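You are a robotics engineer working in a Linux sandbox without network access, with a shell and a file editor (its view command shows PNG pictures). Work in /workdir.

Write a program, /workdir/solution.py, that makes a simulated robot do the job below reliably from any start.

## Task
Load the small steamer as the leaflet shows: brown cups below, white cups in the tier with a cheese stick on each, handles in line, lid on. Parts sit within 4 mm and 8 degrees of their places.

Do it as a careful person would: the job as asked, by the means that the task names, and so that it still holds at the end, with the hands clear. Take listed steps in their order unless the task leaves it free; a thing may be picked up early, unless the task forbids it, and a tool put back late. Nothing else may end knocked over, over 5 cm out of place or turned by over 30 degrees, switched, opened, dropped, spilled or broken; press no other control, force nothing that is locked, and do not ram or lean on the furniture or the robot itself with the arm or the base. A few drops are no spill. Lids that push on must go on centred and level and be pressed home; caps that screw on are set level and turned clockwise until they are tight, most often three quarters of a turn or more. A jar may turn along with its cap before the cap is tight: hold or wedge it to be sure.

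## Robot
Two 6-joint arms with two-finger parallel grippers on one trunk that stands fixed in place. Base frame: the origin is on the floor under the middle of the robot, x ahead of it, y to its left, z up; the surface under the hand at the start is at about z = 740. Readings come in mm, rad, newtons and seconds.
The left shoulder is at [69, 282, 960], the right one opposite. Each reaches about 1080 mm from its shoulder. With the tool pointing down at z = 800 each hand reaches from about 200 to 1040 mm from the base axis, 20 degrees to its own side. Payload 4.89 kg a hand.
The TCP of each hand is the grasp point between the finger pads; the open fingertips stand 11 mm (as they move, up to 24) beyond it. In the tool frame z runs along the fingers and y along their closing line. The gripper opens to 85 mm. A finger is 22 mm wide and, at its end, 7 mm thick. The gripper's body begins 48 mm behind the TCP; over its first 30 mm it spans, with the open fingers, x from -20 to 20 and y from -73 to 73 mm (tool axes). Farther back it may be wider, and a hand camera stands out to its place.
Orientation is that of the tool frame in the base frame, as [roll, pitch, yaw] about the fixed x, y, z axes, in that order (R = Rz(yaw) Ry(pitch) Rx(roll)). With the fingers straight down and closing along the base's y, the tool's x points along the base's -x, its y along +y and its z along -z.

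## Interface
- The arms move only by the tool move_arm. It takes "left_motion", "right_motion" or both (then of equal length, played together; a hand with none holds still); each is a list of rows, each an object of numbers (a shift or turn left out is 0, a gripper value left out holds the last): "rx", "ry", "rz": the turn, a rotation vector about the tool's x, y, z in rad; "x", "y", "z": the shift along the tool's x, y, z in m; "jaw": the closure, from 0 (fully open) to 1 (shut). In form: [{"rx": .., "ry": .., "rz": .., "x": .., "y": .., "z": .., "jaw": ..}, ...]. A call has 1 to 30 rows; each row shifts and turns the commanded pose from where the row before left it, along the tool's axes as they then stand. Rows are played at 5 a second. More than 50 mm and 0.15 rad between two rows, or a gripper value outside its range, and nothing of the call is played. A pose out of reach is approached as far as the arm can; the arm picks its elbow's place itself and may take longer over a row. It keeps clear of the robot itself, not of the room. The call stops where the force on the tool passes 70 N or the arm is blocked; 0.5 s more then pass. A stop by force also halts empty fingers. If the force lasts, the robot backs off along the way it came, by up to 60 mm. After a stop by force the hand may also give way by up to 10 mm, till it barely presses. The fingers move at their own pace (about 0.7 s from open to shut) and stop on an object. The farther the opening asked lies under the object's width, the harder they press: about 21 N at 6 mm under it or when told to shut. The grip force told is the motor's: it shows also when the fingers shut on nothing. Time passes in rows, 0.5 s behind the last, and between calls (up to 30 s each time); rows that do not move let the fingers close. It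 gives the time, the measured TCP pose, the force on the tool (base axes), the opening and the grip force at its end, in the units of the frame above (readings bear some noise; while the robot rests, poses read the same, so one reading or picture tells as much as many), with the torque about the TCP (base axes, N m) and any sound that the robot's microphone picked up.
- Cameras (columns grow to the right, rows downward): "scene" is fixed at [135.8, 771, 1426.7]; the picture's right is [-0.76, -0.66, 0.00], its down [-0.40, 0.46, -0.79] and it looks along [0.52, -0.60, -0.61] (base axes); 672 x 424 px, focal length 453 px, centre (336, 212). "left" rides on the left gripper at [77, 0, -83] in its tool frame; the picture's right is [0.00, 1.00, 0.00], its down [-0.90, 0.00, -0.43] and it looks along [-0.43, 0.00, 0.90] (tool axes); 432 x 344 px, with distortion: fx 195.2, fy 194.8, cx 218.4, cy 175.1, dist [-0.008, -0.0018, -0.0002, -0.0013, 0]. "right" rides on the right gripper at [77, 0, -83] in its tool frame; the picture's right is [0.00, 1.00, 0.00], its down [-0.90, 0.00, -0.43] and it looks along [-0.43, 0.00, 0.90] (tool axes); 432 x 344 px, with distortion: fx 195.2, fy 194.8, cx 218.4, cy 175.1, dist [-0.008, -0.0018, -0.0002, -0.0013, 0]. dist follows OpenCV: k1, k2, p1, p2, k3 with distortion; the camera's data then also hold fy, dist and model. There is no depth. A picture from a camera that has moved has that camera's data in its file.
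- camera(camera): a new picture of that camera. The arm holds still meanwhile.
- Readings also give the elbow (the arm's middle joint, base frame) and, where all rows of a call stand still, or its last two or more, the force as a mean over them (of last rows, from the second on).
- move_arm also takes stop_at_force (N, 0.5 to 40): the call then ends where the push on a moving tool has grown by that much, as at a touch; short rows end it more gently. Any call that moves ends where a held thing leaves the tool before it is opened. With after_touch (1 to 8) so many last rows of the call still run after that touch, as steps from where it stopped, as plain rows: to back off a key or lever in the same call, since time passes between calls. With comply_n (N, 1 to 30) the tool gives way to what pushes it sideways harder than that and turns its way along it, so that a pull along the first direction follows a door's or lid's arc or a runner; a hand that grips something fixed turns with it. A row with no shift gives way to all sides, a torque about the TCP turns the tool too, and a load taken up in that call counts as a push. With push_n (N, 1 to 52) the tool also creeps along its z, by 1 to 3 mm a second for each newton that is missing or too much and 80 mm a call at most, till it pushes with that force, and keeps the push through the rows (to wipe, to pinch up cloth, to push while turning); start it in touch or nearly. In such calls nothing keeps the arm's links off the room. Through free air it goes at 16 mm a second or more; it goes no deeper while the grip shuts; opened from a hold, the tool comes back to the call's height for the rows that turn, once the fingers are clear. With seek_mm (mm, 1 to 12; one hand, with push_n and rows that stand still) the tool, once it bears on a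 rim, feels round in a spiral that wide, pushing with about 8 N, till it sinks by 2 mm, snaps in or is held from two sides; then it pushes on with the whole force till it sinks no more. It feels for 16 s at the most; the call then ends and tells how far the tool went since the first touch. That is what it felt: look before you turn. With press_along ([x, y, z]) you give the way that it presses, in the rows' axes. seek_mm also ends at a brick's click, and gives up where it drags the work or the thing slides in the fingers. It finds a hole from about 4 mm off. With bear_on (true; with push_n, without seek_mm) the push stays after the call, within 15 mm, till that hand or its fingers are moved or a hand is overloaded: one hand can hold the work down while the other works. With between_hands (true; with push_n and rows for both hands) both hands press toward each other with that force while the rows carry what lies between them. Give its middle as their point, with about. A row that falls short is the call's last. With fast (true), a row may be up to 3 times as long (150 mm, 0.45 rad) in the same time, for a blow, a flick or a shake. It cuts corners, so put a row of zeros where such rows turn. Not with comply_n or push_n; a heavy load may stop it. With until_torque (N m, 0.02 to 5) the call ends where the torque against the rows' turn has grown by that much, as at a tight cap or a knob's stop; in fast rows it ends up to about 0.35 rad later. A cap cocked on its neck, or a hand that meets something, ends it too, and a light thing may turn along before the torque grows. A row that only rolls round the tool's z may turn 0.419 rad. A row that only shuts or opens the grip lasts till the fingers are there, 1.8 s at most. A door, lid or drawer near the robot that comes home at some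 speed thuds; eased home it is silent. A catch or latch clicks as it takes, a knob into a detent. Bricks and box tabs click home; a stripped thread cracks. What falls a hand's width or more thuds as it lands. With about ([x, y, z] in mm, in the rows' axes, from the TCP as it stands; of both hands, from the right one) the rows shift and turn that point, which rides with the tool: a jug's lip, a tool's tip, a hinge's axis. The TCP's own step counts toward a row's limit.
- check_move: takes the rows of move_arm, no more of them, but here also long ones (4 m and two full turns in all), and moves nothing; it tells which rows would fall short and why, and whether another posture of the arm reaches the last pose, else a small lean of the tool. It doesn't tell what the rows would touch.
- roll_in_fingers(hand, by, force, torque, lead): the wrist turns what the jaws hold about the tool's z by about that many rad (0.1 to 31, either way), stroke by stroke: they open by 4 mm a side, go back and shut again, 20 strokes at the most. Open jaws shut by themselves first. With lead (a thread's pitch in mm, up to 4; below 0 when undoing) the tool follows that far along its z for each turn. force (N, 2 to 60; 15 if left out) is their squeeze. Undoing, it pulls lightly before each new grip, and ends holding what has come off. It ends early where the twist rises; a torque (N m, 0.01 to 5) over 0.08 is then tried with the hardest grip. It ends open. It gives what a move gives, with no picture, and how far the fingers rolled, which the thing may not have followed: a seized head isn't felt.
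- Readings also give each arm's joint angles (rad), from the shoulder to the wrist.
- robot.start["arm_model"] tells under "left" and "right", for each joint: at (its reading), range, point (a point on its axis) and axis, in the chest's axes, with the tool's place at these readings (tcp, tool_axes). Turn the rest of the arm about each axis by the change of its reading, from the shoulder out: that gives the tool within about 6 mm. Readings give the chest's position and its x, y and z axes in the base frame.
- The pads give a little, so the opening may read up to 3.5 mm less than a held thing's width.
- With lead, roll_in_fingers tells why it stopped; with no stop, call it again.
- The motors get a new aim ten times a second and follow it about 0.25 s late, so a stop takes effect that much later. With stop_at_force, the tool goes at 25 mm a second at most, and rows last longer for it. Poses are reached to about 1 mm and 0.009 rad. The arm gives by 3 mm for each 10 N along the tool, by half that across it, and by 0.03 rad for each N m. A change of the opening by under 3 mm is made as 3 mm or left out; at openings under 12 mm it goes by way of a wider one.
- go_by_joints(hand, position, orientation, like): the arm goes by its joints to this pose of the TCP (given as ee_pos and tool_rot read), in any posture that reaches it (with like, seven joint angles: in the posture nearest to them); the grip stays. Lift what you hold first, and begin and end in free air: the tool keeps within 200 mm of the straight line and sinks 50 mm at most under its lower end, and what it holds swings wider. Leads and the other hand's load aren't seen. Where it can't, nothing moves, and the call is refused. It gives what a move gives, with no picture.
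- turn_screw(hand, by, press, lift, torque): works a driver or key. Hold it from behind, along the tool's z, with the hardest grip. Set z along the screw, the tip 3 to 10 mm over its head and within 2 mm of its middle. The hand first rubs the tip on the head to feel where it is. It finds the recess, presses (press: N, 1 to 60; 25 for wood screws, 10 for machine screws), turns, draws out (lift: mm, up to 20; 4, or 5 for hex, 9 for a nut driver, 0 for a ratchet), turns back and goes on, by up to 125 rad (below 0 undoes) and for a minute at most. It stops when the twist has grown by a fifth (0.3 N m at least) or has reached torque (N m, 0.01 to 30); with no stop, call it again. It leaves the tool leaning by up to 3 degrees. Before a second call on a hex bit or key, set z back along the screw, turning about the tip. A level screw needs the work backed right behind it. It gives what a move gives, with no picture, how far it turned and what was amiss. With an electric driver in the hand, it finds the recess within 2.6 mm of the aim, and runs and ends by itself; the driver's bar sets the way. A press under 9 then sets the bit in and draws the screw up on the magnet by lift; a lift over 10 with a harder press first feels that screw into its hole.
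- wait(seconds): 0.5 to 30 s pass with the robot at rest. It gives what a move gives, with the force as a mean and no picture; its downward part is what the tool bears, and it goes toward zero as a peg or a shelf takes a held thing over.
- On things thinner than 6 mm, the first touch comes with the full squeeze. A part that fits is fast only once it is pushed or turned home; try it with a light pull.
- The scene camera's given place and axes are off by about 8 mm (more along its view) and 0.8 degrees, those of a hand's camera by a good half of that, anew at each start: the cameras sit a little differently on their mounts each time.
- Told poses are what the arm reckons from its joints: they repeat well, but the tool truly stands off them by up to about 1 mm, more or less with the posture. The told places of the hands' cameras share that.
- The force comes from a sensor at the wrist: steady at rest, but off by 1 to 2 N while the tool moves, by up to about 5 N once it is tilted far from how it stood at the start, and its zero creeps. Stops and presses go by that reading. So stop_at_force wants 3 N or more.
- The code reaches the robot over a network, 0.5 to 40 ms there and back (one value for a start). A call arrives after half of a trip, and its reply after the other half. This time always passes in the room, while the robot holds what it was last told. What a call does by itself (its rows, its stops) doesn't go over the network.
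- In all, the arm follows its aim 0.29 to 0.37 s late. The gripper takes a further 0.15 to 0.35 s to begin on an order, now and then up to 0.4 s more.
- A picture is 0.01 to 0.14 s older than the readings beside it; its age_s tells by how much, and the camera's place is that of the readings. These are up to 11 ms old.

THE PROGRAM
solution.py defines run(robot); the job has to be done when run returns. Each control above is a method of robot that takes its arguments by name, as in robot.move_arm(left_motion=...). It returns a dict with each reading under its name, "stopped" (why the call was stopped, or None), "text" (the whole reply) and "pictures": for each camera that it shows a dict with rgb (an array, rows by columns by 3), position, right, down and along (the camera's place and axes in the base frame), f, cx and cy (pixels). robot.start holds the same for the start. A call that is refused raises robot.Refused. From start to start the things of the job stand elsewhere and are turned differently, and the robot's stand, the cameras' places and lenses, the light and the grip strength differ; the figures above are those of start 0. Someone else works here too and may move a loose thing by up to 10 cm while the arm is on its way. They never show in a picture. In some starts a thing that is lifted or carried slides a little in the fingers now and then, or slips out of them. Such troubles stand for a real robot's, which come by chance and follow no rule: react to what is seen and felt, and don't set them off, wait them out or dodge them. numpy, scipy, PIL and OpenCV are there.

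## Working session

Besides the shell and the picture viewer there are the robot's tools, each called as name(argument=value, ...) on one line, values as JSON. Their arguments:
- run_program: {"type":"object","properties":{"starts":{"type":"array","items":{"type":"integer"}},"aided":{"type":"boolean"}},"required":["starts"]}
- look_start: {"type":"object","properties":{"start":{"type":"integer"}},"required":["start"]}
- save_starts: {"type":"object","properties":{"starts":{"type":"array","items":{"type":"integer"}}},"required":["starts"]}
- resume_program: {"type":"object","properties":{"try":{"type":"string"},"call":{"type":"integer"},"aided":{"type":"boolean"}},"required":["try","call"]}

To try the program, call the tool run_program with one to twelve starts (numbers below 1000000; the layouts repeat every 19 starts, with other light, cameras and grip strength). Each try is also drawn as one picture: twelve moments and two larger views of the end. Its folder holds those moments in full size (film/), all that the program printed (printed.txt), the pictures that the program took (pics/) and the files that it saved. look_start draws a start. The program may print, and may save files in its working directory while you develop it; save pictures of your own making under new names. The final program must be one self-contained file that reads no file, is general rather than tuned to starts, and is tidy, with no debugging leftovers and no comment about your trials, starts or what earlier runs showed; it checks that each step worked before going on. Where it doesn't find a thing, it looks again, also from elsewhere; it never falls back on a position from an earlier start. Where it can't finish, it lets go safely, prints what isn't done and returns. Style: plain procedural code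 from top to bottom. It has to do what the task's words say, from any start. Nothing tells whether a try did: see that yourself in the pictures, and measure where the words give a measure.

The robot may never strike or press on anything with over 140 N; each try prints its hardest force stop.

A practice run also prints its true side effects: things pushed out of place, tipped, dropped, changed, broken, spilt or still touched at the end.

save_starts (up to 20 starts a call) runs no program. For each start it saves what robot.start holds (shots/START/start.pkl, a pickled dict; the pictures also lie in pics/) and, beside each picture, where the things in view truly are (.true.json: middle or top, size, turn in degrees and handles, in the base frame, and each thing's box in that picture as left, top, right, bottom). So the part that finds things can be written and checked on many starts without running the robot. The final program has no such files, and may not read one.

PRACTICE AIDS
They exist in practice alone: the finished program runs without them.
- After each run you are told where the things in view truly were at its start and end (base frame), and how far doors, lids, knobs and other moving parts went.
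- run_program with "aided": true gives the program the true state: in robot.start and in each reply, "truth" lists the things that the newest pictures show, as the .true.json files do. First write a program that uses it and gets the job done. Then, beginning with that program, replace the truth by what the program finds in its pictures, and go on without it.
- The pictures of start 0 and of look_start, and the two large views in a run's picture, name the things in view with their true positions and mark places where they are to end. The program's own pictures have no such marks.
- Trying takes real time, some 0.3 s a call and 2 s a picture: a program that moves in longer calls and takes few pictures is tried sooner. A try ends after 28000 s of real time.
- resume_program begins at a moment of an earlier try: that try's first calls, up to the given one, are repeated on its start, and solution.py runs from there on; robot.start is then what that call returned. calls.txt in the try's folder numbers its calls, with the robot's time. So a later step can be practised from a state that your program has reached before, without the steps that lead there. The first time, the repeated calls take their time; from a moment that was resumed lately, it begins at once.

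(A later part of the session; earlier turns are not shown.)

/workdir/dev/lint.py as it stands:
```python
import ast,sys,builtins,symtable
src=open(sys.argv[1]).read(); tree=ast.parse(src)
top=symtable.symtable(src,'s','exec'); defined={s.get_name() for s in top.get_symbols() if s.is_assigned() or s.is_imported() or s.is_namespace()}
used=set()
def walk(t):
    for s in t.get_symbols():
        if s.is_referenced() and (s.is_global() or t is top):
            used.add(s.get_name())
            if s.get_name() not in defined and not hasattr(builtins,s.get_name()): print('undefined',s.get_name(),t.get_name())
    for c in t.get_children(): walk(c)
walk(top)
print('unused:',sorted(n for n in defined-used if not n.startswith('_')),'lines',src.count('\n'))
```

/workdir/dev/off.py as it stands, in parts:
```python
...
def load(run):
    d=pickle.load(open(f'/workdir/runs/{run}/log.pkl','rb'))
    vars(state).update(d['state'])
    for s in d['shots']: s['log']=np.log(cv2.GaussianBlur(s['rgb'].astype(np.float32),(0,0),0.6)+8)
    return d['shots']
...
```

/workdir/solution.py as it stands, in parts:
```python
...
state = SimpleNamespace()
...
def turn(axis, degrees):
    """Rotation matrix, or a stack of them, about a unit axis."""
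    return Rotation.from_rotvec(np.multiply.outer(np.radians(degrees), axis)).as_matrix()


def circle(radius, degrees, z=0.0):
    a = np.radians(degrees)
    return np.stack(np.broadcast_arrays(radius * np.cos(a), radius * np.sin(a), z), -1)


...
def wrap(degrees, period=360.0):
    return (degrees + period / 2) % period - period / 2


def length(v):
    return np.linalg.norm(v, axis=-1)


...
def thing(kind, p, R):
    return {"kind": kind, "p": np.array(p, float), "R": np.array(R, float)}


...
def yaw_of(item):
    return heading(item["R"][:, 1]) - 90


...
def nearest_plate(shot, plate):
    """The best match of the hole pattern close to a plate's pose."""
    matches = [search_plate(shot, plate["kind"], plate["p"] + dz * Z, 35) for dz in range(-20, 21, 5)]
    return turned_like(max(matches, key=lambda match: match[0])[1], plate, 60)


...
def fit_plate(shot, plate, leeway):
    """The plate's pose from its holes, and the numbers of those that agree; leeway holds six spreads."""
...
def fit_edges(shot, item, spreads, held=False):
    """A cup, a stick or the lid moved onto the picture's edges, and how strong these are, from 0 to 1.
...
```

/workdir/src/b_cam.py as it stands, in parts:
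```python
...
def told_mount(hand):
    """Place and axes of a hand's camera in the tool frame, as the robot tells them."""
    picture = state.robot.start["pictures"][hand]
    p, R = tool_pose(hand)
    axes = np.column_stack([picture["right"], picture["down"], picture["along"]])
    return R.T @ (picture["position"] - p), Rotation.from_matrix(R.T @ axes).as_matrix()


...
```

View /workdir/runs/035_start100/film.png

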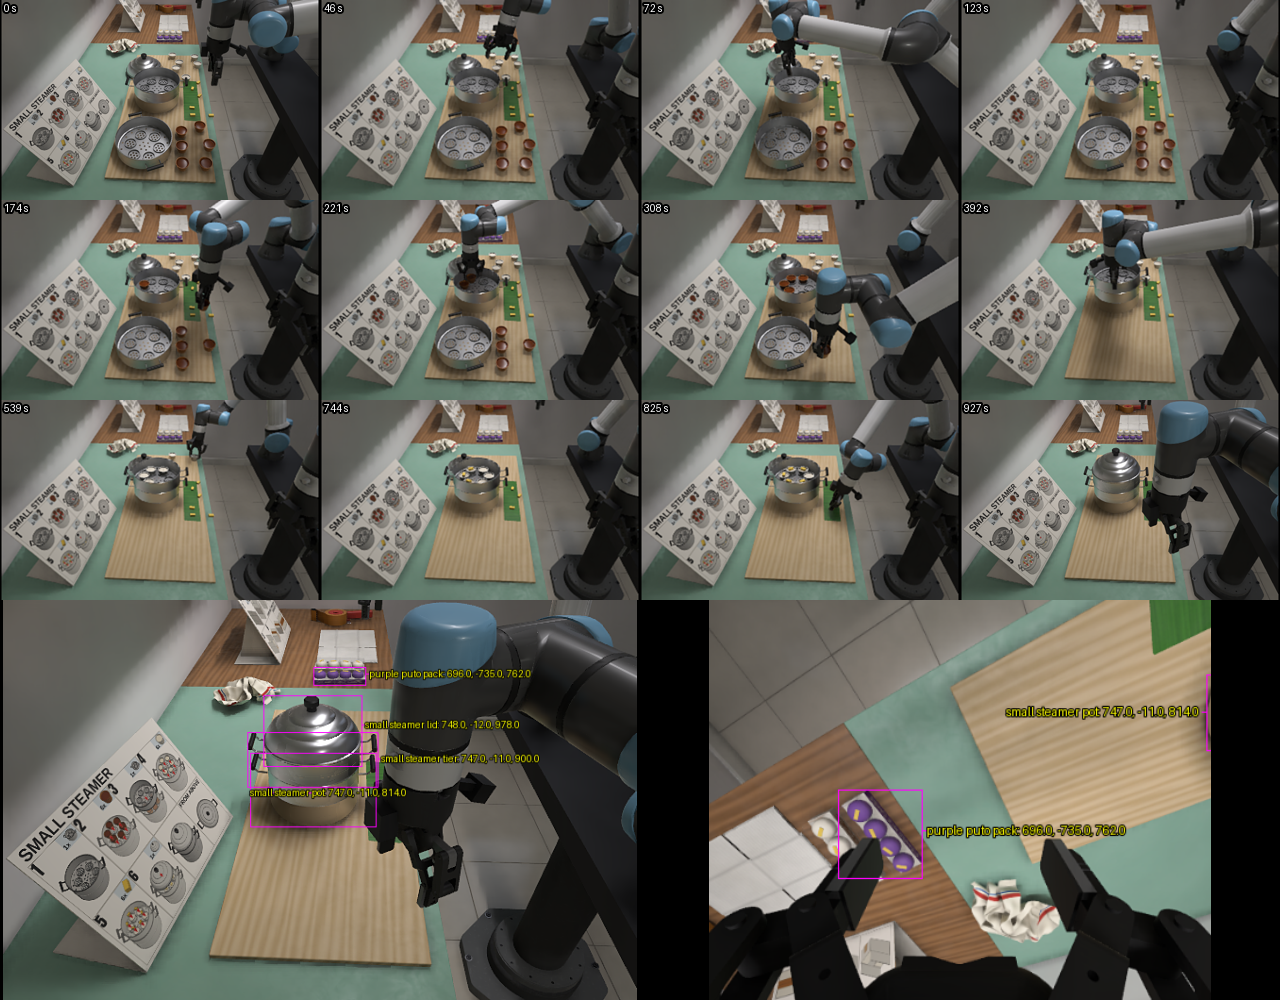

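```bash
cd /workdir && cat runs/035_start100/pics/511_left.json; cat > insp.py <<'EOF'
# usage: insp.py RUN start:x,y,yaw ... -> v.png with last inspection pictures of the open pot and the open tier, rectified
import sys, glob, json, numpy as np, cv2
run = sys.argv[1]; tiles = []
for arg in sys.argv[2:]:
    st, pose = arg.split(':'); x, y, yaw = map(float, pose.split(','))
    pics = sorted(glob.glob(f'runs/{run}_start{st}/pics/*_[lr]*.json'))
    row = []
    for z, level in ((821.6, 30), (870.6, 36)):
        got = None
        for f in pics:
            j = json.load(open(f)); v = np.array([x, y, z]) - j['position']; d = np.linalg.norm(v)
            ang = np.degrees(np.arctan2(-(v @ j['down']), v @ j['along']))
            if abs(d - 240) < 7 and abs(ang - 13) < 3 and abs(v @ j['right']) < 9: got = f, j
        f, j = got
        im = cv2.imread(f[:-4] + 'png')
        u = np.arange(-120, 120, 0.75); a = np.radians(yaw)
        ex, ey = np.array([np.cos(a), np.sin(a), 0]), np.array([-np.sin(a), np.cos(a), 0])
        P = np.array([x, y, z + level]) + u[None, :, None] * ex - u[:, None, None] * ey - j['position']
        px = np.stack([P @ j['right'] / (P @ j['along']) * j['f'] + j['cx'], P @ j['down'] / (P @ j['along']) * j.get('fy', j['f']) + j['cy']], -1)
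        t = cv2.remap(im, px.astype(np.float32), None, cv2.INTER_CUBIC)
        for k in range(6):
            c = (int(160 + 80 * np.cos(k * np.pi / 3)), int(160 + 80 * np.sin(k * np.pi / 3)))
            cv2.drawMarker(t, c, (255, 0, 0), cv2.MARKER_CROSS, 8, 1)
        cv2.putText(t, f"{st} {f.split('/')[-1][:-5]}", (3, 14), 0, 0.5, (0, 255, 0), 1)
        row.append(t)
    tiles.append(np.hstack(row))
if len(tiles) % 2: tiles.append(0 * tiles[0])
cv2.imwrite('v.png', np.vstack([np.hstack(tiles[i:i + 2]) for i in range(0, len(tiles), 2)]))
EOF
rm -f v.png; python3 insp.py 035 100:747,-11,180 101:875,-22,-90 102:826,78,-90 103:776,78,-90 104:926,78,-90 105:926,78,-90 106:826,-22,-90 107:822,-64,-89 108:870,80,-90 109:823,56,-88
```

```text
{"position": [760.6, -2.0, 1205.5], "right": [-0.1388, -0.9895, 0.0399], "down": [-0.9514, 0.1443, 0.2717], "along": [-0.2746, -0.0003, -0.9615], "f": 195.2, "cx": 218.4, "cy": 175.1, "fy": 194.8, "dist": [-0.008, -0.0018, -0.0002, -0.0013, 0], "model": "radial", "age_s": 0.037}Traceback (most recent call last):
  File "/workdir/insp.py", line 14, in <module>
    f, j = got
    ^^^^
TypeError: cannot unpack non-iterable NoneType object
```

View /workdir/v.png

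```text
The path /workdir/v.png does not exist. Please provide a valid path.
```

```bash
cd /workdir && python3 - <<'EOF'
import glob, json, numpy as np
for f in sorted(glob.glob('runs/035_start100/pics/*_[lr]*.json')):
    j=json.load(open(f)); out=[]
    for z in (821.6,870.6):
        v=np.array([747,-11,z])-j['position']; out+= [np.linalg.norm(v), np.degrees(np.arctan2(-(v@j['down']), v@j['along'])), v@j['right']]
    if abs(out[0]-240)<15 or abs(out[3]-240)<15: print(f.split('/')[-1], np.round(out))
EOF
ls runs/035_start100/pics | tr '\n' ' '; grep -c camera runs/035_start100/calls.txt
```

```text
014_right.json [229.  20.  32. 187.  27.  24.]
018_right.json [246.  18. -34. 200.  14. -36.]
024_right.json [281.  16. -41. 238.  14. -54.]
038_left.json [252.   5.  19. 210.   1.  -2.]
045_left.json [289.  18. -25. 250.  23. -33.]
047_left.json [232.   7.  31. 189.   1.  35.]
098_left.json [243.  13.  -1. 195.  11.   1.]
113_right.json [242. -10.  22. 202. -18.  22.]
121_right.json [243. -10.  22. 203. -18.  22.]
145_left.json [ 272.   42. -236.  252.   51. -236.]
153_left.json [241.  -8.  15. 202. -16.  15.]
161_left.json [242.  -8.  16. 203. -16.  16.]
172_left.json [242.  -8. -24. 203. -15. -24.]
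179_left.json [241.  -8. -23. 202. -15. -23.]
198_left.json [226.   5.  59. 183.  -1.  59.]
200_left.json [245.  13.   0. 196.  12.   2.]
202_left.json [243.  13.   0. 194.  12.   3.]
213_left.json [268.   6. 109. 227.   2. 109.]
222_left.json [293.  13.  -3. 244.  13.  -0.]
225_left.json [ 243.   44. -189.  218.   55. -189.]
233_left.json [291.  -6.   0. 248. -11.   1.]
240_left.json [292.  -6.   1. 249. -11.   1.]
264_right.json [273.  70. 164. 251.  81. 164.]
271_right.json [291.  -5. -15. 248. -10. -14.]
279_right.json [291.  -5. -15. 248. -10. -15.]
290_right.json [243.  28. -15. 195.  26. -15.]
297_right.json [243.  28. -16. 195.  26. -16.]
308_right.json [291.  -8. -15. 247. -13. -15.]
315_right.json [292.  -8. -15. 248. -13. -15.]
337_left.json [292.  15.  -0. 244.  13.  -0.]
446_left.json [254.  14. -61. 210.   9. -61.]
453_left.json [254.  14. -60. 210.   9. -60.]
470_left.json [292.  15.  -2. 244.  13.  -2.]
480_left.json [245.  20.  59. 203.  14.  59.]
487_left.json [245.  20.  58. 203.  13.  58.]
490_left.json [292.  13.  -3. 243.  13.  -0.]
492_left.json [293.  13.  -1. 244.  13.   1.]
000_left.json 000_left.png 000_right.json 000_right.png 000_scene.json 000_scene.png 003_left.json 003_left.png 007_right.json 007_right.png 010_right.json 010_right.png 014_right.json 014_right.png 018_right.json 018_right.png 021_right.json 021_right.png 024_right.json 024_right.png 028_right.json 028_right.png 033_left.json 033_left.png 036_left.json 036_left.png 038_left.json 038_left.png 041_left.json 041_left.png 045_left.json 045_left.png 047_left.json 047_left.png 050_left.json 050_left.png 052_left.json 052_left.png 056_right.json 056_right.png 059_right.json 059_right.png 064_left.json 064_left.png 073_left.json 073_left.png 081_left.json 081_left.png 086_right.json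 086_right.png 098_left.json 098_left.png 100_left.json 100_left.png 104_right.json 104_right.png 106_right.json 106_right.png 113_right.json 113_right.png 121_right.json 121_right.png 126_left.json 126_left.png 134_left.json 134_left.png 142_left.json 142_left.png 145_left.json 145_left.png 153_left.json 153_left.png 161_left.json 161_left.png 164_left.json 164_left.png 172_left.json 172_left.png 179_left.json 179_left.png 183_left.json 183_left.png 190_left.json 190_left.png 198_left.json 198_left.png 200_left.json 200_left.png 202_left.json 202_left.png 206_left.json 206_left.png 213_left.json 213_left.png 222_left.json 222_left.png 225_left.json 225_left.png 233_left.json 233_left.png 240_left.json 240_left.png 245_right.json 245_right.png 252_right.json 252_right.png 261_right.json 261_right.png 264_right.json 264_right.png 271_right.json 271_right.png 279_right.json 279_right.png 282_right.json 282_right.png 290_right.json 290_right.png 297_right.json 297_right.png 300_right.json 300_right.png 308_right.json 308_right.png 315_right.json 315_right.png 318_right.json 318_right.png 326_right.json 326_right.png 333_right.json 333_right.png 337_left.json 337_left.png 341_right.json 341_right.png 349_right.json 349_right.png 357_right.json 357_right.png 362_left.json 362_left.png 369_left.json 369_left.png 377_left.json 377_left.png 381_right.json 381_right.png 389_right.json 389_right.png 397_right.json 397_right.png 401_left.json 401_left.png 408_left.json 408_left.png 415_left.json 415_left.png 420_right.json 420_right.png 427_right.json 427_right.png 434_right.json 434_right.png 439_left.json 439_left.png 446_left.json 446_left.png 453_left.json 453_left.png 457_right.json 457_right.png 464_right.json 464_right.png 467_right.json 467_right.png 470_left.json 470_left.png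 473_left.json 473_left.png 480_left.json 480_left.png 487_left.json 487_left.png 490_left.json 490_left.png 492_left.json 492_left.png 495_right.json 495_right.png 502_right.json 502_right.png 511_left.json 511_left.png 94
```

```bash
cd /workdir && sed -i 's/abs(d - 240) < 7 and abs(ang - 13) < 3 and abs(v @ j\[.right.\]) < 9/abs(d - 242) < 12 and abs(ang - 13) < 2.5 and abs(v @ j["right"]) < 9/' insp.py && rm -f v.png; python3 insp.py 035 100:747,-11,180 101:875,-22,-90 102:826,78,-90 103:776,78,-90 104:926,78,-90 105:926,78,-90 106:826,-22,-90 107:822,-64,-89 108:870,80,-90 109:823,56,-88
```

```text
Traceback (most recent call last):
  File "/workdir/insp.py", line 14, in <module>
    f, j = got
    ^^^^
TypeError: cannot unpack non-iterable NoneType object
```

View /workdir/v.png

```text
The path /workdir/v.png does not exist. Please provide a valid path.
```

```bash
cd /workdir && python3 - <<'EOF'
import glob, json, numpy as np
for a in "100:747,-11,180 101:875,-22,-90 102:826,78,-90 103:776,78,-90 104:926,78,-90 105:926,78,-90 106:826,-22,-90 107:822,-64,-89 108:870,80,-90 109:823,56,-88".split():
    st,p=a.split(':'); x,y,_=map(float,p.split(','))
    res=[[],[]]
    fs=sorted(glob.glob(f'runs/035_start{st}/pics/*_[lr]*.json'))
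    for f in fs:
        j=json.load(open(f))
        for k,z in enumerate((821.6,870.6)):
            v=np.array([x,y,z])-j['position']; d,an,r=np.linalg.norm(v), np.degrees(np.arctan2(-(v@j['down']), v@j['along'])), v@j['right']
            if abs(d-242)<12 and abs(an-13)<2.5 and abs(r)<9: res[k].append(f.split('/')[-1][:5])
    print(st,len(fs),fs[-1][-14:],res)
EOF
ls runs/035_start101
```

```text
100 96 /511_left.json [['098_l', '200_l', '202_l'], ['222_l', '337_l', '470_l', '490_l', '492_l']]
101 103 /538_left.json [['179_r', '181_r'], ['203_r', '370_l', '385_r', '442_r', '517_r', '520_r']]
102 85 /457_left.json [['183_r', '186_r'], ['208_r', '323_l', '435_l', '437_l']]
103 86 459_right.json [['183_r', '187_l'], ['207_r', '325_r', '438_r', '440_r']]
104 102 /533_left.json [['153_l', '173_r', '227_l', '230_l'], ['249_l', '300_r', '402_l', '511_l', '513_l']]
105 88 471_right.json [[], []]
106 85 455_right.json [['180_r', '183_r'], ['205_r', '318_r', '434_r', '436_r']]
107 90 465_right.json [['128_r', '196_r', '198_r'], ['220_r', '333_r', '446_r', '448_r']]
108 94 505_right.json [['181_r', '183_r'], ['205_r', '294_r', '352_r', '483_r', '485_r']]
109 90 479_right.json [['099_r', '206_r', '208_r'], ['230_r', '344_r', '459_r', '461_r']]
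calls.txt
film
film.png
pics
printed.txt
solution.py
```

```bash
cd /workdir && sed -i 's/abs(d - 242) < 12 and abs(ang - 13) < 2.5 and abs(v @ j\["right"\]) < 9/abs(d - 242) < 14 and abs(ang - 13) < 4.5 and abs(v @ j["right"]) < 14/' insp.py && rm -f v.png; python3 insp.py 035 100:747,-11,180 101:875,-22,-90 102:826,78,-90 103:776,78,-90 104:926,78,-90 105:926,78,-90 106:826,-22,-90 107:822,-64,-89 108:870,80,-90 109:823,56,-88
```

```text
(no output)
```

View /workdir/v.png

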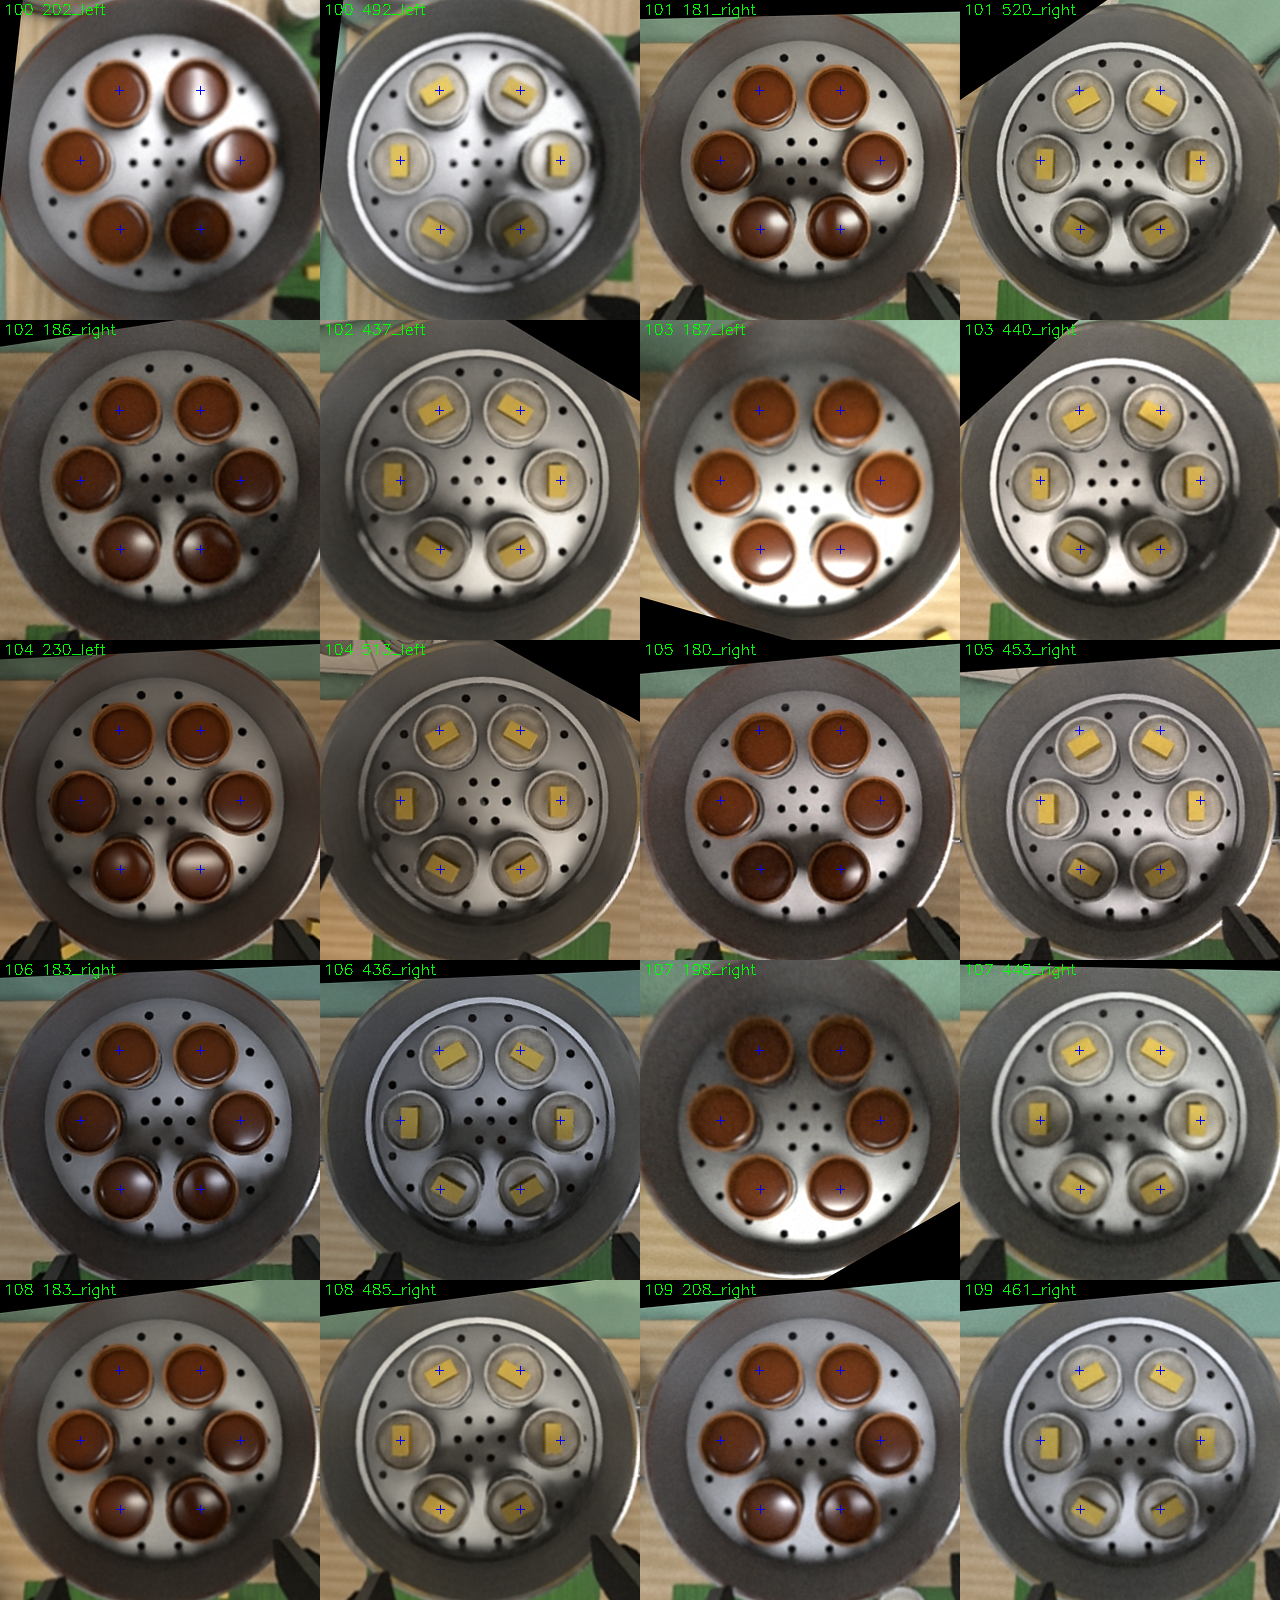

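```bash
cd /workdir && cat > meas.py <<'EOF'
# usage: meas.py RUN start:x,y,yaw ... ; errors of cups and sticks against the plate's holes in the last inspection pictures
import sys, glob, json, numpy as np, cv2
import solution as S
from solution import state, Z, length
run = sys.argv[1]
for arg in sys.argv[2:]:
    st, pose = arg.split(':'); x, y, yaw = map(float, pose.split(','))
    pics = sorted(glob.glob(f'runs/{run}_start{st}/pics/*_[lr]*.json')); out = []
    for kind, z in (('pot', 821.6), ('tier', 870.6)):
        for f in pics:
            j = json.load(open(f)); v = np.array([x, y, z]) - j['position']; d = np.linalg.norm(v)
            ang = np.degrees(np.arctan2(-(v @ j['down']), v @ j['along']))
            if abs(d - 242) < 14 and abs(ang - 13) < 4.5 and abs(v @ j['right']) < 14: got = f, j
        f, j = got; rgb = cv2.imread(f[:-4] + 'png')[..., ::-1]
        axes = S.Rotation.from_matrix(np.column_stack([j['right'], j['down'], j['along']])).as_matrix()
        mR = np.array([[0, 1, 0], [-0.90, 0, -0.43], [-0.43, 0, 0.90]]).T; mR = S.Rotation.from_matrix(mR).as_matrix(); mp = np.array([77., 0, -83])
        state.mount = {'h': (mp, mR)}; R = axes @ mR.T
        shot = dict(hand='h', p=j['position'] - R @ mp, R=R, opening=85., holes=[], log=np.log(cv2.GaussianBlur(rgb.astype(np.float32), (0, 0), 0.6) + 8),
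                    focal=np.array([j['f'], j['fy']]), centre=np.array([j['cx'], j['cy']]), dist=np.array(j['dist'], float))
        plate = S.nearest_plate(shot, S.thing(kind, [x, y, z], S.turn(Z, yaw)))
        plate, ag = S.fit_plate(shot, plate, np.array([10, 10, 10, 1, 1, 5]))
        state.things = [plate]; state.wood = {'h': np.array([0.2, 0.3])}
        ck = 'brown cup' if kind == 'pot' else 'white cup'; errs = []; se = []; sy = []
        for a in S.SIX:
            seat = plate['p'] + plate['R'] @ S.circle(60, a)
            cup, s = S.fit_edges(shot, S.thing(ck, seat, plate['R']), [3, 3, 0, 0, 0, 0]); cup, s = S.fit_edges(shot, cup, [1.5, 1.5, 0, 0, 0, 0])
            errs.append(length(cup['p'] - seat))
            if kind == 'tier':
                Rs = plate['R'] @ S.turn(Z, a); g = S.thing('stick', seat + 25 * plate['R'][:, 2], Rs)
                k, s = S.fit_edges(shot, g, [3, 3, 0, 0, 0, 10]); k, s = S.fit_edges(shot, k, [1.5, 1.5, 0, 0, 0, 4])
                se.append(length(k['p'] - g['p'])); sy.append(abs(S.wrap(S.yaw_of(k) - S.yaw_of(g), 180)))
        out.append(f"{ck} max {max(errs):.1f} mm ({len(ag)} holes)")
    print(st, ' | '.join(out), f"| stick max {max(se):.1f} mm {max(sy):.1f} deg")
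EOF
export OMP_NUM_THREADS=1 OPENBLAS_NUM_THREADS=1; python3 meas.py 035 100:747,-11,180 101:875,-22,-90 102:826,78,-90 103:776,78,-90 104:926,78,-90 105:926,78,-90 106:826,-22,-90 107:822,-64,-89 108:870,80,-90 109:823,56,-88
python3 - <<'EOF'
import numpy as np
T={103:((776,78,-90),(776,77),[(829,108),(776,17),(830,47),(776,137),(725,47),(725,108)],[(776,137,-90),(827,106,-150),(777,17,-90),(726,109,150),(829,48,150)]),
105:((926,78,-90),(926,78),[(977,108),(926,139),(927,17),(979,47),(874,107),(874,47)],[(978,48,150),(979,108,-149),(926,138,90),(874,46,-150),(928,18,90)]),
106:((826,-22,-90),(826,-23),[(774,7),(826,37),(878,6),(774,-54),(878,-54),(826,-83)],[(775,7,-30),(877,-53,-30),(826,37,89),(878,6,30),(825,-82,-90),(774,-53,30)]),
107:((822,-64,-89),(821,-64),[(770,-94),(874,-94),(872,-33),(769,-35),(821,-3),(821,-125)],[(873,-33,31),(769,-35,151),(822,-124,90),(873,-93,151),(769,-94,31)]),
108:((869,80,-90),(871,81),[(923,112),(924,51),(872,22),(870,140),(819,112),(818,52)],[(818,50,-150),(924,110,-151),(818,111,150),(871,141,90),(873,22,-90),(923,53,-30)]),
109:((823,56,-88),(823,57),[(875,89),(820,118),(875,29),(825,-4),(772,26),(771,86)],[(773,25,32),(874,89,-148),(771,86,-28),(826,-2,92),(875,29,152),(822,117,-89)])}
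for s,(pot,tier,cups,sticks) in T.items():
    a=np.radians(pot[2]+np.arange(0,360,60)); 
    for name,c in (('tier',tier),('pot',pot[:2])):
        seats=np.array(c)+60*np.c_[np.cos(a),np.sin(a)]
        e=[np.linalg.norm(seats-q,axis=1).min() for q in cups]; es=[np.linalg.norm(seats-q[:2],axis=1).min() for q in sticks]
        ey=[abs((q[2]-np.degrees(a[np.linalg.norm(seats-q[:2],axis=1).argmin()])+90)%180-90) for q in sticks]
        print(s,'vs',name,'white %.1f stick %.1f yaw %.0f'%(max(e),max(es),max(ey)),end=' | ')
    print()
EOF
```

```text
100 brown cup max 2.6 mm (22 holes) | white cup max 1.9 mm (20 holes) | stick max 1.4 mm 2.1 deg
101 brown cup max 1.8 mm (19 holes) | white cup max 1.9 mm (19 holes) | stick max 2.3 mm 1.8 deg
102 brown cup max 1.9 mm (20 holes) | white cup max 0.7 mm (20 holes) | stick max 1.5 mm 1.0 deg
103 brown cup max 1.5 mm (21 holes) | white cup max 1.8 mm (20 holes) | stick max 3.2 mm 1.6 deg
104 brown cup max 1.5 mm (21 holes) | white cup max 2.3 mm (20 holes) | stick max 1.7 mm 2.3 deg
105 brown cup max 1.9 mm (21 holes) | white cup max 1.5 mm (19 holes) | stick max 1.7 mm 1.7 deg
106 brown cup max 1.8 mm (21 holes) | white cup max 1.1 mm (18 holes) | stick max 1.5 mm 1.9 deg
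107 brown cup max 1.5 mm (23 holes) | white cup max 1.7 mm (20 holes) | stick max 1.0 mm 1.6 deg
108 brown cup max 2.3 mm (21 holes) | white cup max 1.7 mm (19 holes) | stick max 2.6 mm 2.0 deg
109 brown cup max 1.0 mm (19 holes) | white cup max 1.9 mm (19 holes) | stick max 1.4 mm 1.5 deg
103 vs tier white 2.0 stick 2.8 yaw 0 | 103 vs pot white 2.3 stick 2.2 yaw 0 | 
105 vs tier white 1.4 stick 2.0 yaw 1 | 105 vs pot white 1.4 stick 2.0 yaw 1 | 
106 vs tier white 1.0 stick 1.4 yaw 1 | 106 vs pot white 2.0 stick 2.0 yaw 1 | 
107 vs tier white 1.5 stick 1.1 yaw 1 | 107 vs pot white 2.3 stick 1.8 yaw 1 | 
108 vs tier white 1.4 stick 2.2 yaw 1 | 108 vs pot white 3.6 stick 4.5 yaw 1 | 
109 vs tier white 1.4 stick 1.3 yaw 1 | 109 vs pot white 2.2 stick 2.2 yaw 1 | 
```

```bash
cd /workdir && grep -n "did not go down" -B14 -A14 runs/034_start3/trace.txt | cut -c1-220; cat > sheet.py <<'EOF'
import sys, glob, numpy as np, cv2
d, a, b = sys.argv[1], int(sys.argv[2]), int(sys.argv[3]); T = []
for f in sorted(glob.glob(f'runs/{d}/pics/*_[lr]*.png')):
    n = int(f.split('/')[-1][:3])
    if a <= n <= b:
        im = cv2.imread(f); cv2.putText(im, f.split('/')[-1][:-4], (3, 14), 0, 0.5, (0, 255, 0), 1); T.append(im)
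while len(T) % 4: T.append(0 * T[0])
cv2.imwrite('v.png', np.vstack([np.hstack(T[i:i + 4]) for i in range(0, len(T), 4)]))
EOF
rm -f v.png; python3 sheet.py 035_start108 250 305
```

```text
140-[324 s66 703]   jaw 41.1 -> 49.3 35.8 N z 794.7 F [0.7, -0.7, 0.1]
141-[328 s67 710]   load [ 0. -0. -0.] [0. 0. 0.] white cup [836.8 -17.2 956.3] [0.55, 0.57] err[-61.3   4.8  85.3] tilt 0/0
142-[328 s67 710]   meas True [ 0.3 -0.6 -0.5] err[-0.1 -0.6 -0. ] yaw-0 tilt 0/0 [25, 19, 16]
143-[332 s67 720]   jaw 54.6 -> 55.1 0.0 N z 913.1 F [0.9, 0.9, 0.0]
144-[335 s68 722]   meas True [0.  0.1 0. ] err[-0.1 -0.5 -0. ] yaw-0 tilt 0/0 [21, 25, 21]
145-[335 s68 722]   item [0.8 0.2 0. ] white cup [838.8 -17.7 870.6] [0.55, 0.98] err[-59.2   4.3  -0.4] tilt 0/0 GOAL d[0.8 0.2 0. ] yaw+0.0
146-[335 s68 722] PICK left white cup [ 633.7 -256.6  770.3] handicap 1.14 tilt 80 w 48.6
147-[339 s69 748]   item [ 2.5 -2.4  0. ] white cup [ 636.2 -258.9  770.3] [0.61, 0.38] err[ 0.4 -1.3 -0.4] tilt 81/77 
148-[342 s69 756]   jaw 41.1 -> 49.0 36.0 N z 788.1 F [1.3, 0.0, 2.0]
149-[347 s70 767]   load [ 0. -0. -0.] [-0.  0.  0.] white cup [ 572.7 -159.3  855.6] [0.55, 0.68] err[-0.2  0.7 -0.1] tilt 81/79
150-[349 s70 768]   STOP row 1 (left hand): the held thing left the t [541.9, -159.1, 843.6] [0.2, -0.7, 1.2] 41.8
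151-[350 s70 770]   STOP row 2 (left hand): the force on the tool cha [542.3, -159.4, 799.1] [0.3, -0.5, 2.2] 41.8
152-[351 s70 772]   STOP row 1 (left hand): the force on the tool cha [542.3, -159.5, 799.2] [-0.1, 0.1, 1.9] 41.8
153-[351 s70 773]   LOWER 3 calls; over enough 2.3 step 45.0
154:[352 s70 775] TROUBLE the white cup did not go down into its place
155-[352 s70 775] RECOVER
156-[356 s71 784]   meas True [ 1.8 -1.2  0. ] err[0.7 0.8 0.5] tilt 0/0 [np.float64(0.38), np.float32(1.0)]
157-[356 s71 784]   insp lid [ 779.7 -326.2  752. ] 0 err[0.7 0.8 0.5] tilt 0/0 
158-[358 s72 792]   meas True [-0.5  0.5  0.7] err[-0.7 -0.   0.7] yaw-0 tilt 0/0 [27, 29, 26]
159-[358 s72 792]   insp tier [864.3 -71.  871.3] 0 err[-0.7 -0.   0.7] yaw-0 tilt 0/0 GOAL d[-0.6  0.3  0.3] yaw+0.0
160-[360 s73 803]   + NEW white cup [ 546.1 -176.5  752. ] [0.42, 0.96] err[-0.9 -0.5 -0. ] tilt 0/0
161-[360 s73 803] PICK right white cup [ 546.1 -176.5  752. ] handicap 0.3 tilt 5 w 48.6
162-[362 s74 808]   item [0.6 0.7 0. ] white cup [ 546.7 -175.8  752. ] [0.55, 0.81] err[-0.3  0.2 -0. ] tilt 0/0 
163-[365 s74 816]   jaw 41.1 -> 48.2 35.6 N z 794.5 F [0.7, -1.6, 0.6]
164-[366 s74 816]   STOP row 6 (right hand): the held thing left the  [542.4, -175.4, 878.7] [0.7, -0.2, -0.9] 37.4
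165-[367 s74 819] TROUBLE the white cup has slipped out
166-[367 s74 819] RECOVER
167-[372 s75 834]   meas True [-0.7 -0.3  0. ] err[-0.   0.4  0.5] tilt 0/0 [np.float64(0.44), np.float32(1.0)]
168-[372 s75 834]   insp lid [ 779.  -326.6  752. ] 0 err[-0.   0.4  0.5] tilt 0/0 
```

View /workdir/v.png

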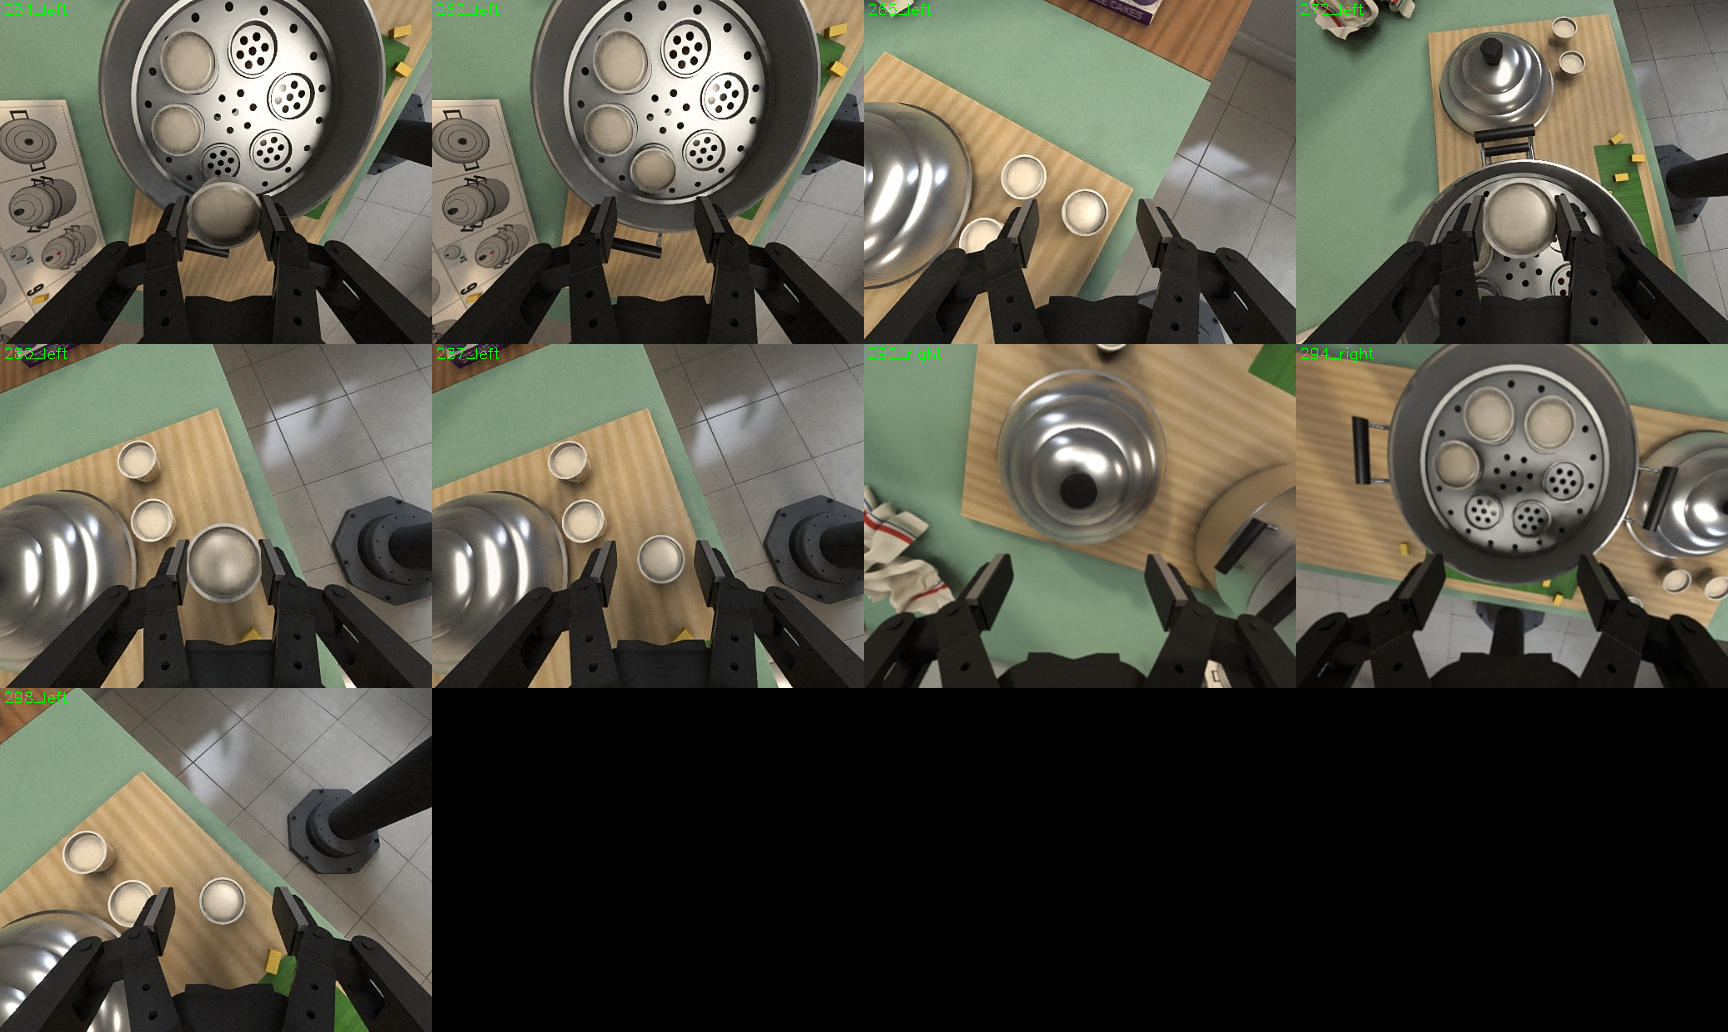

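```bash
cd /workdir && cat > build.sh <<'EOF'
cd /workdir && cat src/*.py dev/wrap.py > solution.py && python3 dev/lint.py solution.py
EOF
cat src_034/*.py dev/wrap.py > solution.py && python3 dev/lint.py solution.py
```

```text
unused: [] lines 1808
```

run_program(starts=[108,101,109,100], aided=true)

```text
start 108: the program ran to its end; ended at 860 s after 445 calls; force stops 0; side effects: none; picture: runs/036_start108/film.png
truly, at the start (base frame, mm): small steamer pot middle [869.0, 80.0, 814.0], turned -90.0 degrees; small steamer tier middle [872.0, 395.0, 785.0], turned -68.0 degrees; small steamer lid middle [873.0, -225.0, 806.0], turned -90.0 degrees; brown batter cup middle [644.0, 325.0, 767.0], turned -90.0 degrees; white batter cup middle [623.0, 47.0, 767.0], turned -83.0 degrees; cheese stick middle [720.0, 143.0, 757.0], turned 163.0 degrees; brown batter cup middle [644.0, 405.0, 767.0], turned -90.0 degrees; white batter cup middle [634.0, -249.0, 767.0], turned 33.0 degrees; cheese stick middle [685.0, 278.0, 757.0], turned -81.0 degrees; brown batter cup middle [623.0, 488.0, 767.0], turned -115.0 degrees; white batter cup middle [645.0, -325.0, 767.0], turned -90.0 degrees; cheese stick middle [660.0, -88.0, 757.0], turned 118.0 degrees; brown batter cup middle [722.0, 325.0, 767.0], turned -90.0 degrees; white batter cup middle [723.0, -165.0, 767.0], turned -90.0 degrees; cheese stick middle [669.0, -14.0, 757.0], turned 90.0 degrees; brown batter cup middle [722.0, 405.0, 767.0], turned -90.0 degrees
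truly, at the end (base frame, mm): small steamer pot middle [869.0, 80.0, 814.0], turned -90.0 degrees; small steamer tier middle [869.0, 81.0, 900.0], turned -90.0 degrees; small steamer lid middle [869.0, 82.0, 978.0], turned -75.0 degrees; white batter cup middle [922.0, 112.0, 886.0], turned -91.0 degrees; cheese stick middle [819.0, 50.0, 901.0], turned -150.0 degrees; white batter cup middle [921.0, 51.0, 886.0], turned 100.0 degrees; cheese stick middle [921.0, 112.0, 901.0], turned -150.0 degrees; brown batter cup middle [922.0, 50.0, 837.0], turned 177.0 degrees; white batter cup middle [869.0, 22.0, 886.0], turned -120.0 degrees; cheese stick middle [818.0, 111.0, 901.0], turned 150.0 degrees; white batter cup middle [869.0, 142.0, 886.0], turned -105.0 degrees; cheese stick middle [871.0, 142.0, 901.0], turned 89.0 degrees; white batter cup middle [818.0, 112.0, 886.0], turned -90.0 degrees; cheese stick middle [869.0, 23.0, 901.0], turned -90.0 degrees; white batter cup middle [818.0, 52.0, 886.0], turned -80.0 degrees; cheese stick middle [921.0, 52.0, 901.0], turned -29.0 degrees
cpu 85.5

start 101: the program ran to its end; ended at 1033 s after 509 calls; force stops 0; side effects: none; picture: runs/036_start101/film.png
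truly, at the start (base frame, mm): small steamer pot middle [876.0, -22.0, 814.0], turned -90.0 degrees; small steamer tier middle [879.0, 293.0, 785.0], turned -68.0 degrees; small steamer lid middle [936.0, -316.0, 806.0], turned -86.0 degrees; brown batter cup middle [651.0, 223.0, 767.0], turned -90.0 degrees; white batter cup middle [712.0, -181.0, 767.0], turned -135.0 degrees; cheese stick middle [690.0, 147.0, 757.0], turned 65.0 degrees; brown batter cup middle [651.0, 303.0, 767.0], turned -90.0 degrees; white batter cup middle [581.0, -346.0, 761.0], turned 90.0 degrees; cheese stick middle [645.0, 160.0, 757.0], turned -142.0 degrees; brown batter cup middle [651.0, 383.0, 767.0], turned -90.0 degrees; white batter cup middle [665.0, -430.0, 767.0], turned -86.0 degrees; cheese stick middle [732.0, -25.0, 757.0], turned 97.0 degrees; brown batter cup middle [729.0, 223.0, 767.0], turned -90.0 degrees; white batter cup middle [612.0, -142.0, 767.0], turned 132.0 degrees; cheese stick middle [788.0, -324.0, 757.0], turned 108.0 degrees; brown batter cup middle [729.0, 303.0, 767.0], turned -90.0 degrees
truly, at the end (base frame, mm): small steamer pot middle [876.0, -22.0, 814.0], turned -90.0 degrees; small steamer tier middle [876.0, -20.0, 900.0], turned -90.0 degrees; small steamer lid middle [877.0, -19.0, 978.0], turned -84.0 degrees; white batter cup middle [824.0, -50.0, 886.0], turned -81.0 degrees; white batter cup middle [824.0, 9.0, 886.0], turned 76.0 degrees; cheese stick middle [824.0, -51.0, 901.0], turned -149.0 degrees; white batter cup middle [928.0, 11.0, 886.0], turned -32.0 degrees; cheese stick middle [876.0, 39.0, 901.0], turned 90.0 degrees; white batter cup middle [875.0, 38.0, 886.0], turned -74.0 degrees; cheese stick middle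 [825.0, 9.0, 901.0], turned 151.0 degrees; purple puto pack middle [796.0, -735.0, 762.0], turned 3.0 degrees
Trouble: the brown cup is not where it was.
Trouble: the stick has slipped out.
Trouble: the stick has slipped out.
Trouble: the stick has slipped out.
cpu 122.8

start 109: the program ran to its end; ended at 919 s after 436 calls; force stops 0; side effects: none; picture: runs/036_start109/film.png
truly, at the start (base frame, mm): small steamer pot middle [823.0, 56.0, 814.0], turned -88.0 degrees; small steamer tier middle [817.0, 371.0, 785.0], turned -66.0 degrees; small steamer lid middle [835.0, -248.0, 806.0], turned -88.0 degrees; brown batter cup middle [591.0, 295.0, 767.0], turned -88.0 degrees; white batter cup middle [652.0, -40.0, 767.0], turned -160.0 degrees; cheese stick middle [664.0, 103.0, 757.0], turned 50.0 degrees; brown batter cup middle [589.0, 375.0, 767.0], turned -88.0 degrees; white batter cup middle [612.0, -169.0, 767.0], turned 148.0 degrees; cheese stick middle [618.0, 126.0, 757.0], turned -94.0 degrees; brown batter cup middle [587.0, 455.0, 767.0], turned -88.0 degrees; white batter cup middle [584.0, -293.0, 767.0], turned 13.0 degrees; cheese stick middle [583.0, -78.0, 757.0], turned 11.0 degrees; brown batter cup middle [669.0, 297.0, 767.0], turned -88.0 degrees; white batter cup middle [683.0, -193.0, 767.0], turned -88.0 degrees; cheese stick middle [672.0, -141.0, 757.0], turned 133.0 degrees; brown batter cup middle [667.0, 377.0, 767.0], turned -88.0 degrees
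truly, at the end (base frame, mm): small steamer pot middle [823.0, 56.0, 814.0], turned -88.0 degrees; small steamer tier middle [824.0, 57.0, 900.0], turned -88.0 degrees; small steamer lid middle [823.0, 58.0, 978.0], turned -64.0 degrees; white batter cup middle [773.0, 26.0, 886.0], turned 80.0 degrees; cheese stick middle [774.0, 25.0, 901.0], turned 32.0 degrees; white batter cup middle [874.0, 89.0, 886.0], turned 143.0 degrees; cheese stick middle [874.0, 89.0, 901.0], turned -148.0 degrees; brown batter cup middle [876.0, 28.0, 837.0], turned -171.0 degrees; white batter cup middle [877.0, 30.0, 886.0], turned 83.0 degrees; cheese stick middle [771.0, 86.0, 901.0], turned -28.0 degrees; white batter cup middle [821.0, 118.0, 886.0], turned -103.0 degrees; cheese stick middle [826.0, -2.0, 901.0], turned 92.0 degrees; white batter cup middle [771.0, 85.0, 886.0], turned -87.0 degrees; cheese stick middle [878.0, 31.0, 901.0], turned 152.0 degrees; white batter cup middle [825.0, -2.0, 886.0], turned -132.0 degrees; cheese stick middle [822.0, 118.0, 901.0], turned -88.0 degrees
Trouble: the white cup is not where it was.
cpu 103.4

start 100: the program ran to its end; ended at 906 s after 454 calls; force stops 0; side effects: none; picture: runs/036_start100/film.png
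truly, at the start (base frame, mm): small steamer pot middle [747.0, -11.0, 814.0], turned -180.0 degrees; small steamer tier middle [779.0, 293.0, 785.0], turned -68.0 degrees; small steamer lid middle [839.0, -285.0, 806.0], turned 171.0 degrees; brown batter cup middle [549.0, 190.0, 767.0], turned 42.0 degrees; white batter cup middle [517.0, -333.0, 767.0], turned 61.0 degrees; cheese stick middle [573.0, 103.0, 757.0], turned -86.0 degrees; brown batter cup middle [521.0, 290.0, 767.0], turned 130.0 degrees; white batter cup middle [594.0, -181.0, 767.0], turned 156.0 degrees; cheese stick middle [573.0, 53.0, 757.0], turned -96.0 degrees; brown batter cup middle [544.0, 379.0, 767.0], turned -40.0 degrees; white batter cup middle [529.0, -421.0, 767.0], turned 44.0 degrees; cheese stick middle [561.0, -102.0, 757.0], turned -13.0 degrees; brown batter cup middle [629.0, 223.0, 767.0], turned -90.0 degrees; white batter cup middle [649.0, -279.0, 767.0], turned 174.0 degrees; cheese stick middle [484.0, 91.0, 745.0], turned -88.0 degrees; brown batter cup middle [629.0, 303.0, 767.0], turned -90.0 degrees
truly, at the end (base frame, mm): small steamer pot middle [747.0, -11.0, 814.0], turned -180.0 degrees; small steamer tier middle [748.0, -11.0, 900.0], turned -180.0 degrees; small steamer lid middle [749.0, -12.0, 978.0], turned 171.0 degrees; purple puto pack middle [696.0, -735.0, 762.0], turned 3.0 degrees
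Trouble: the lid has slipped out.
cpu 85.3
```

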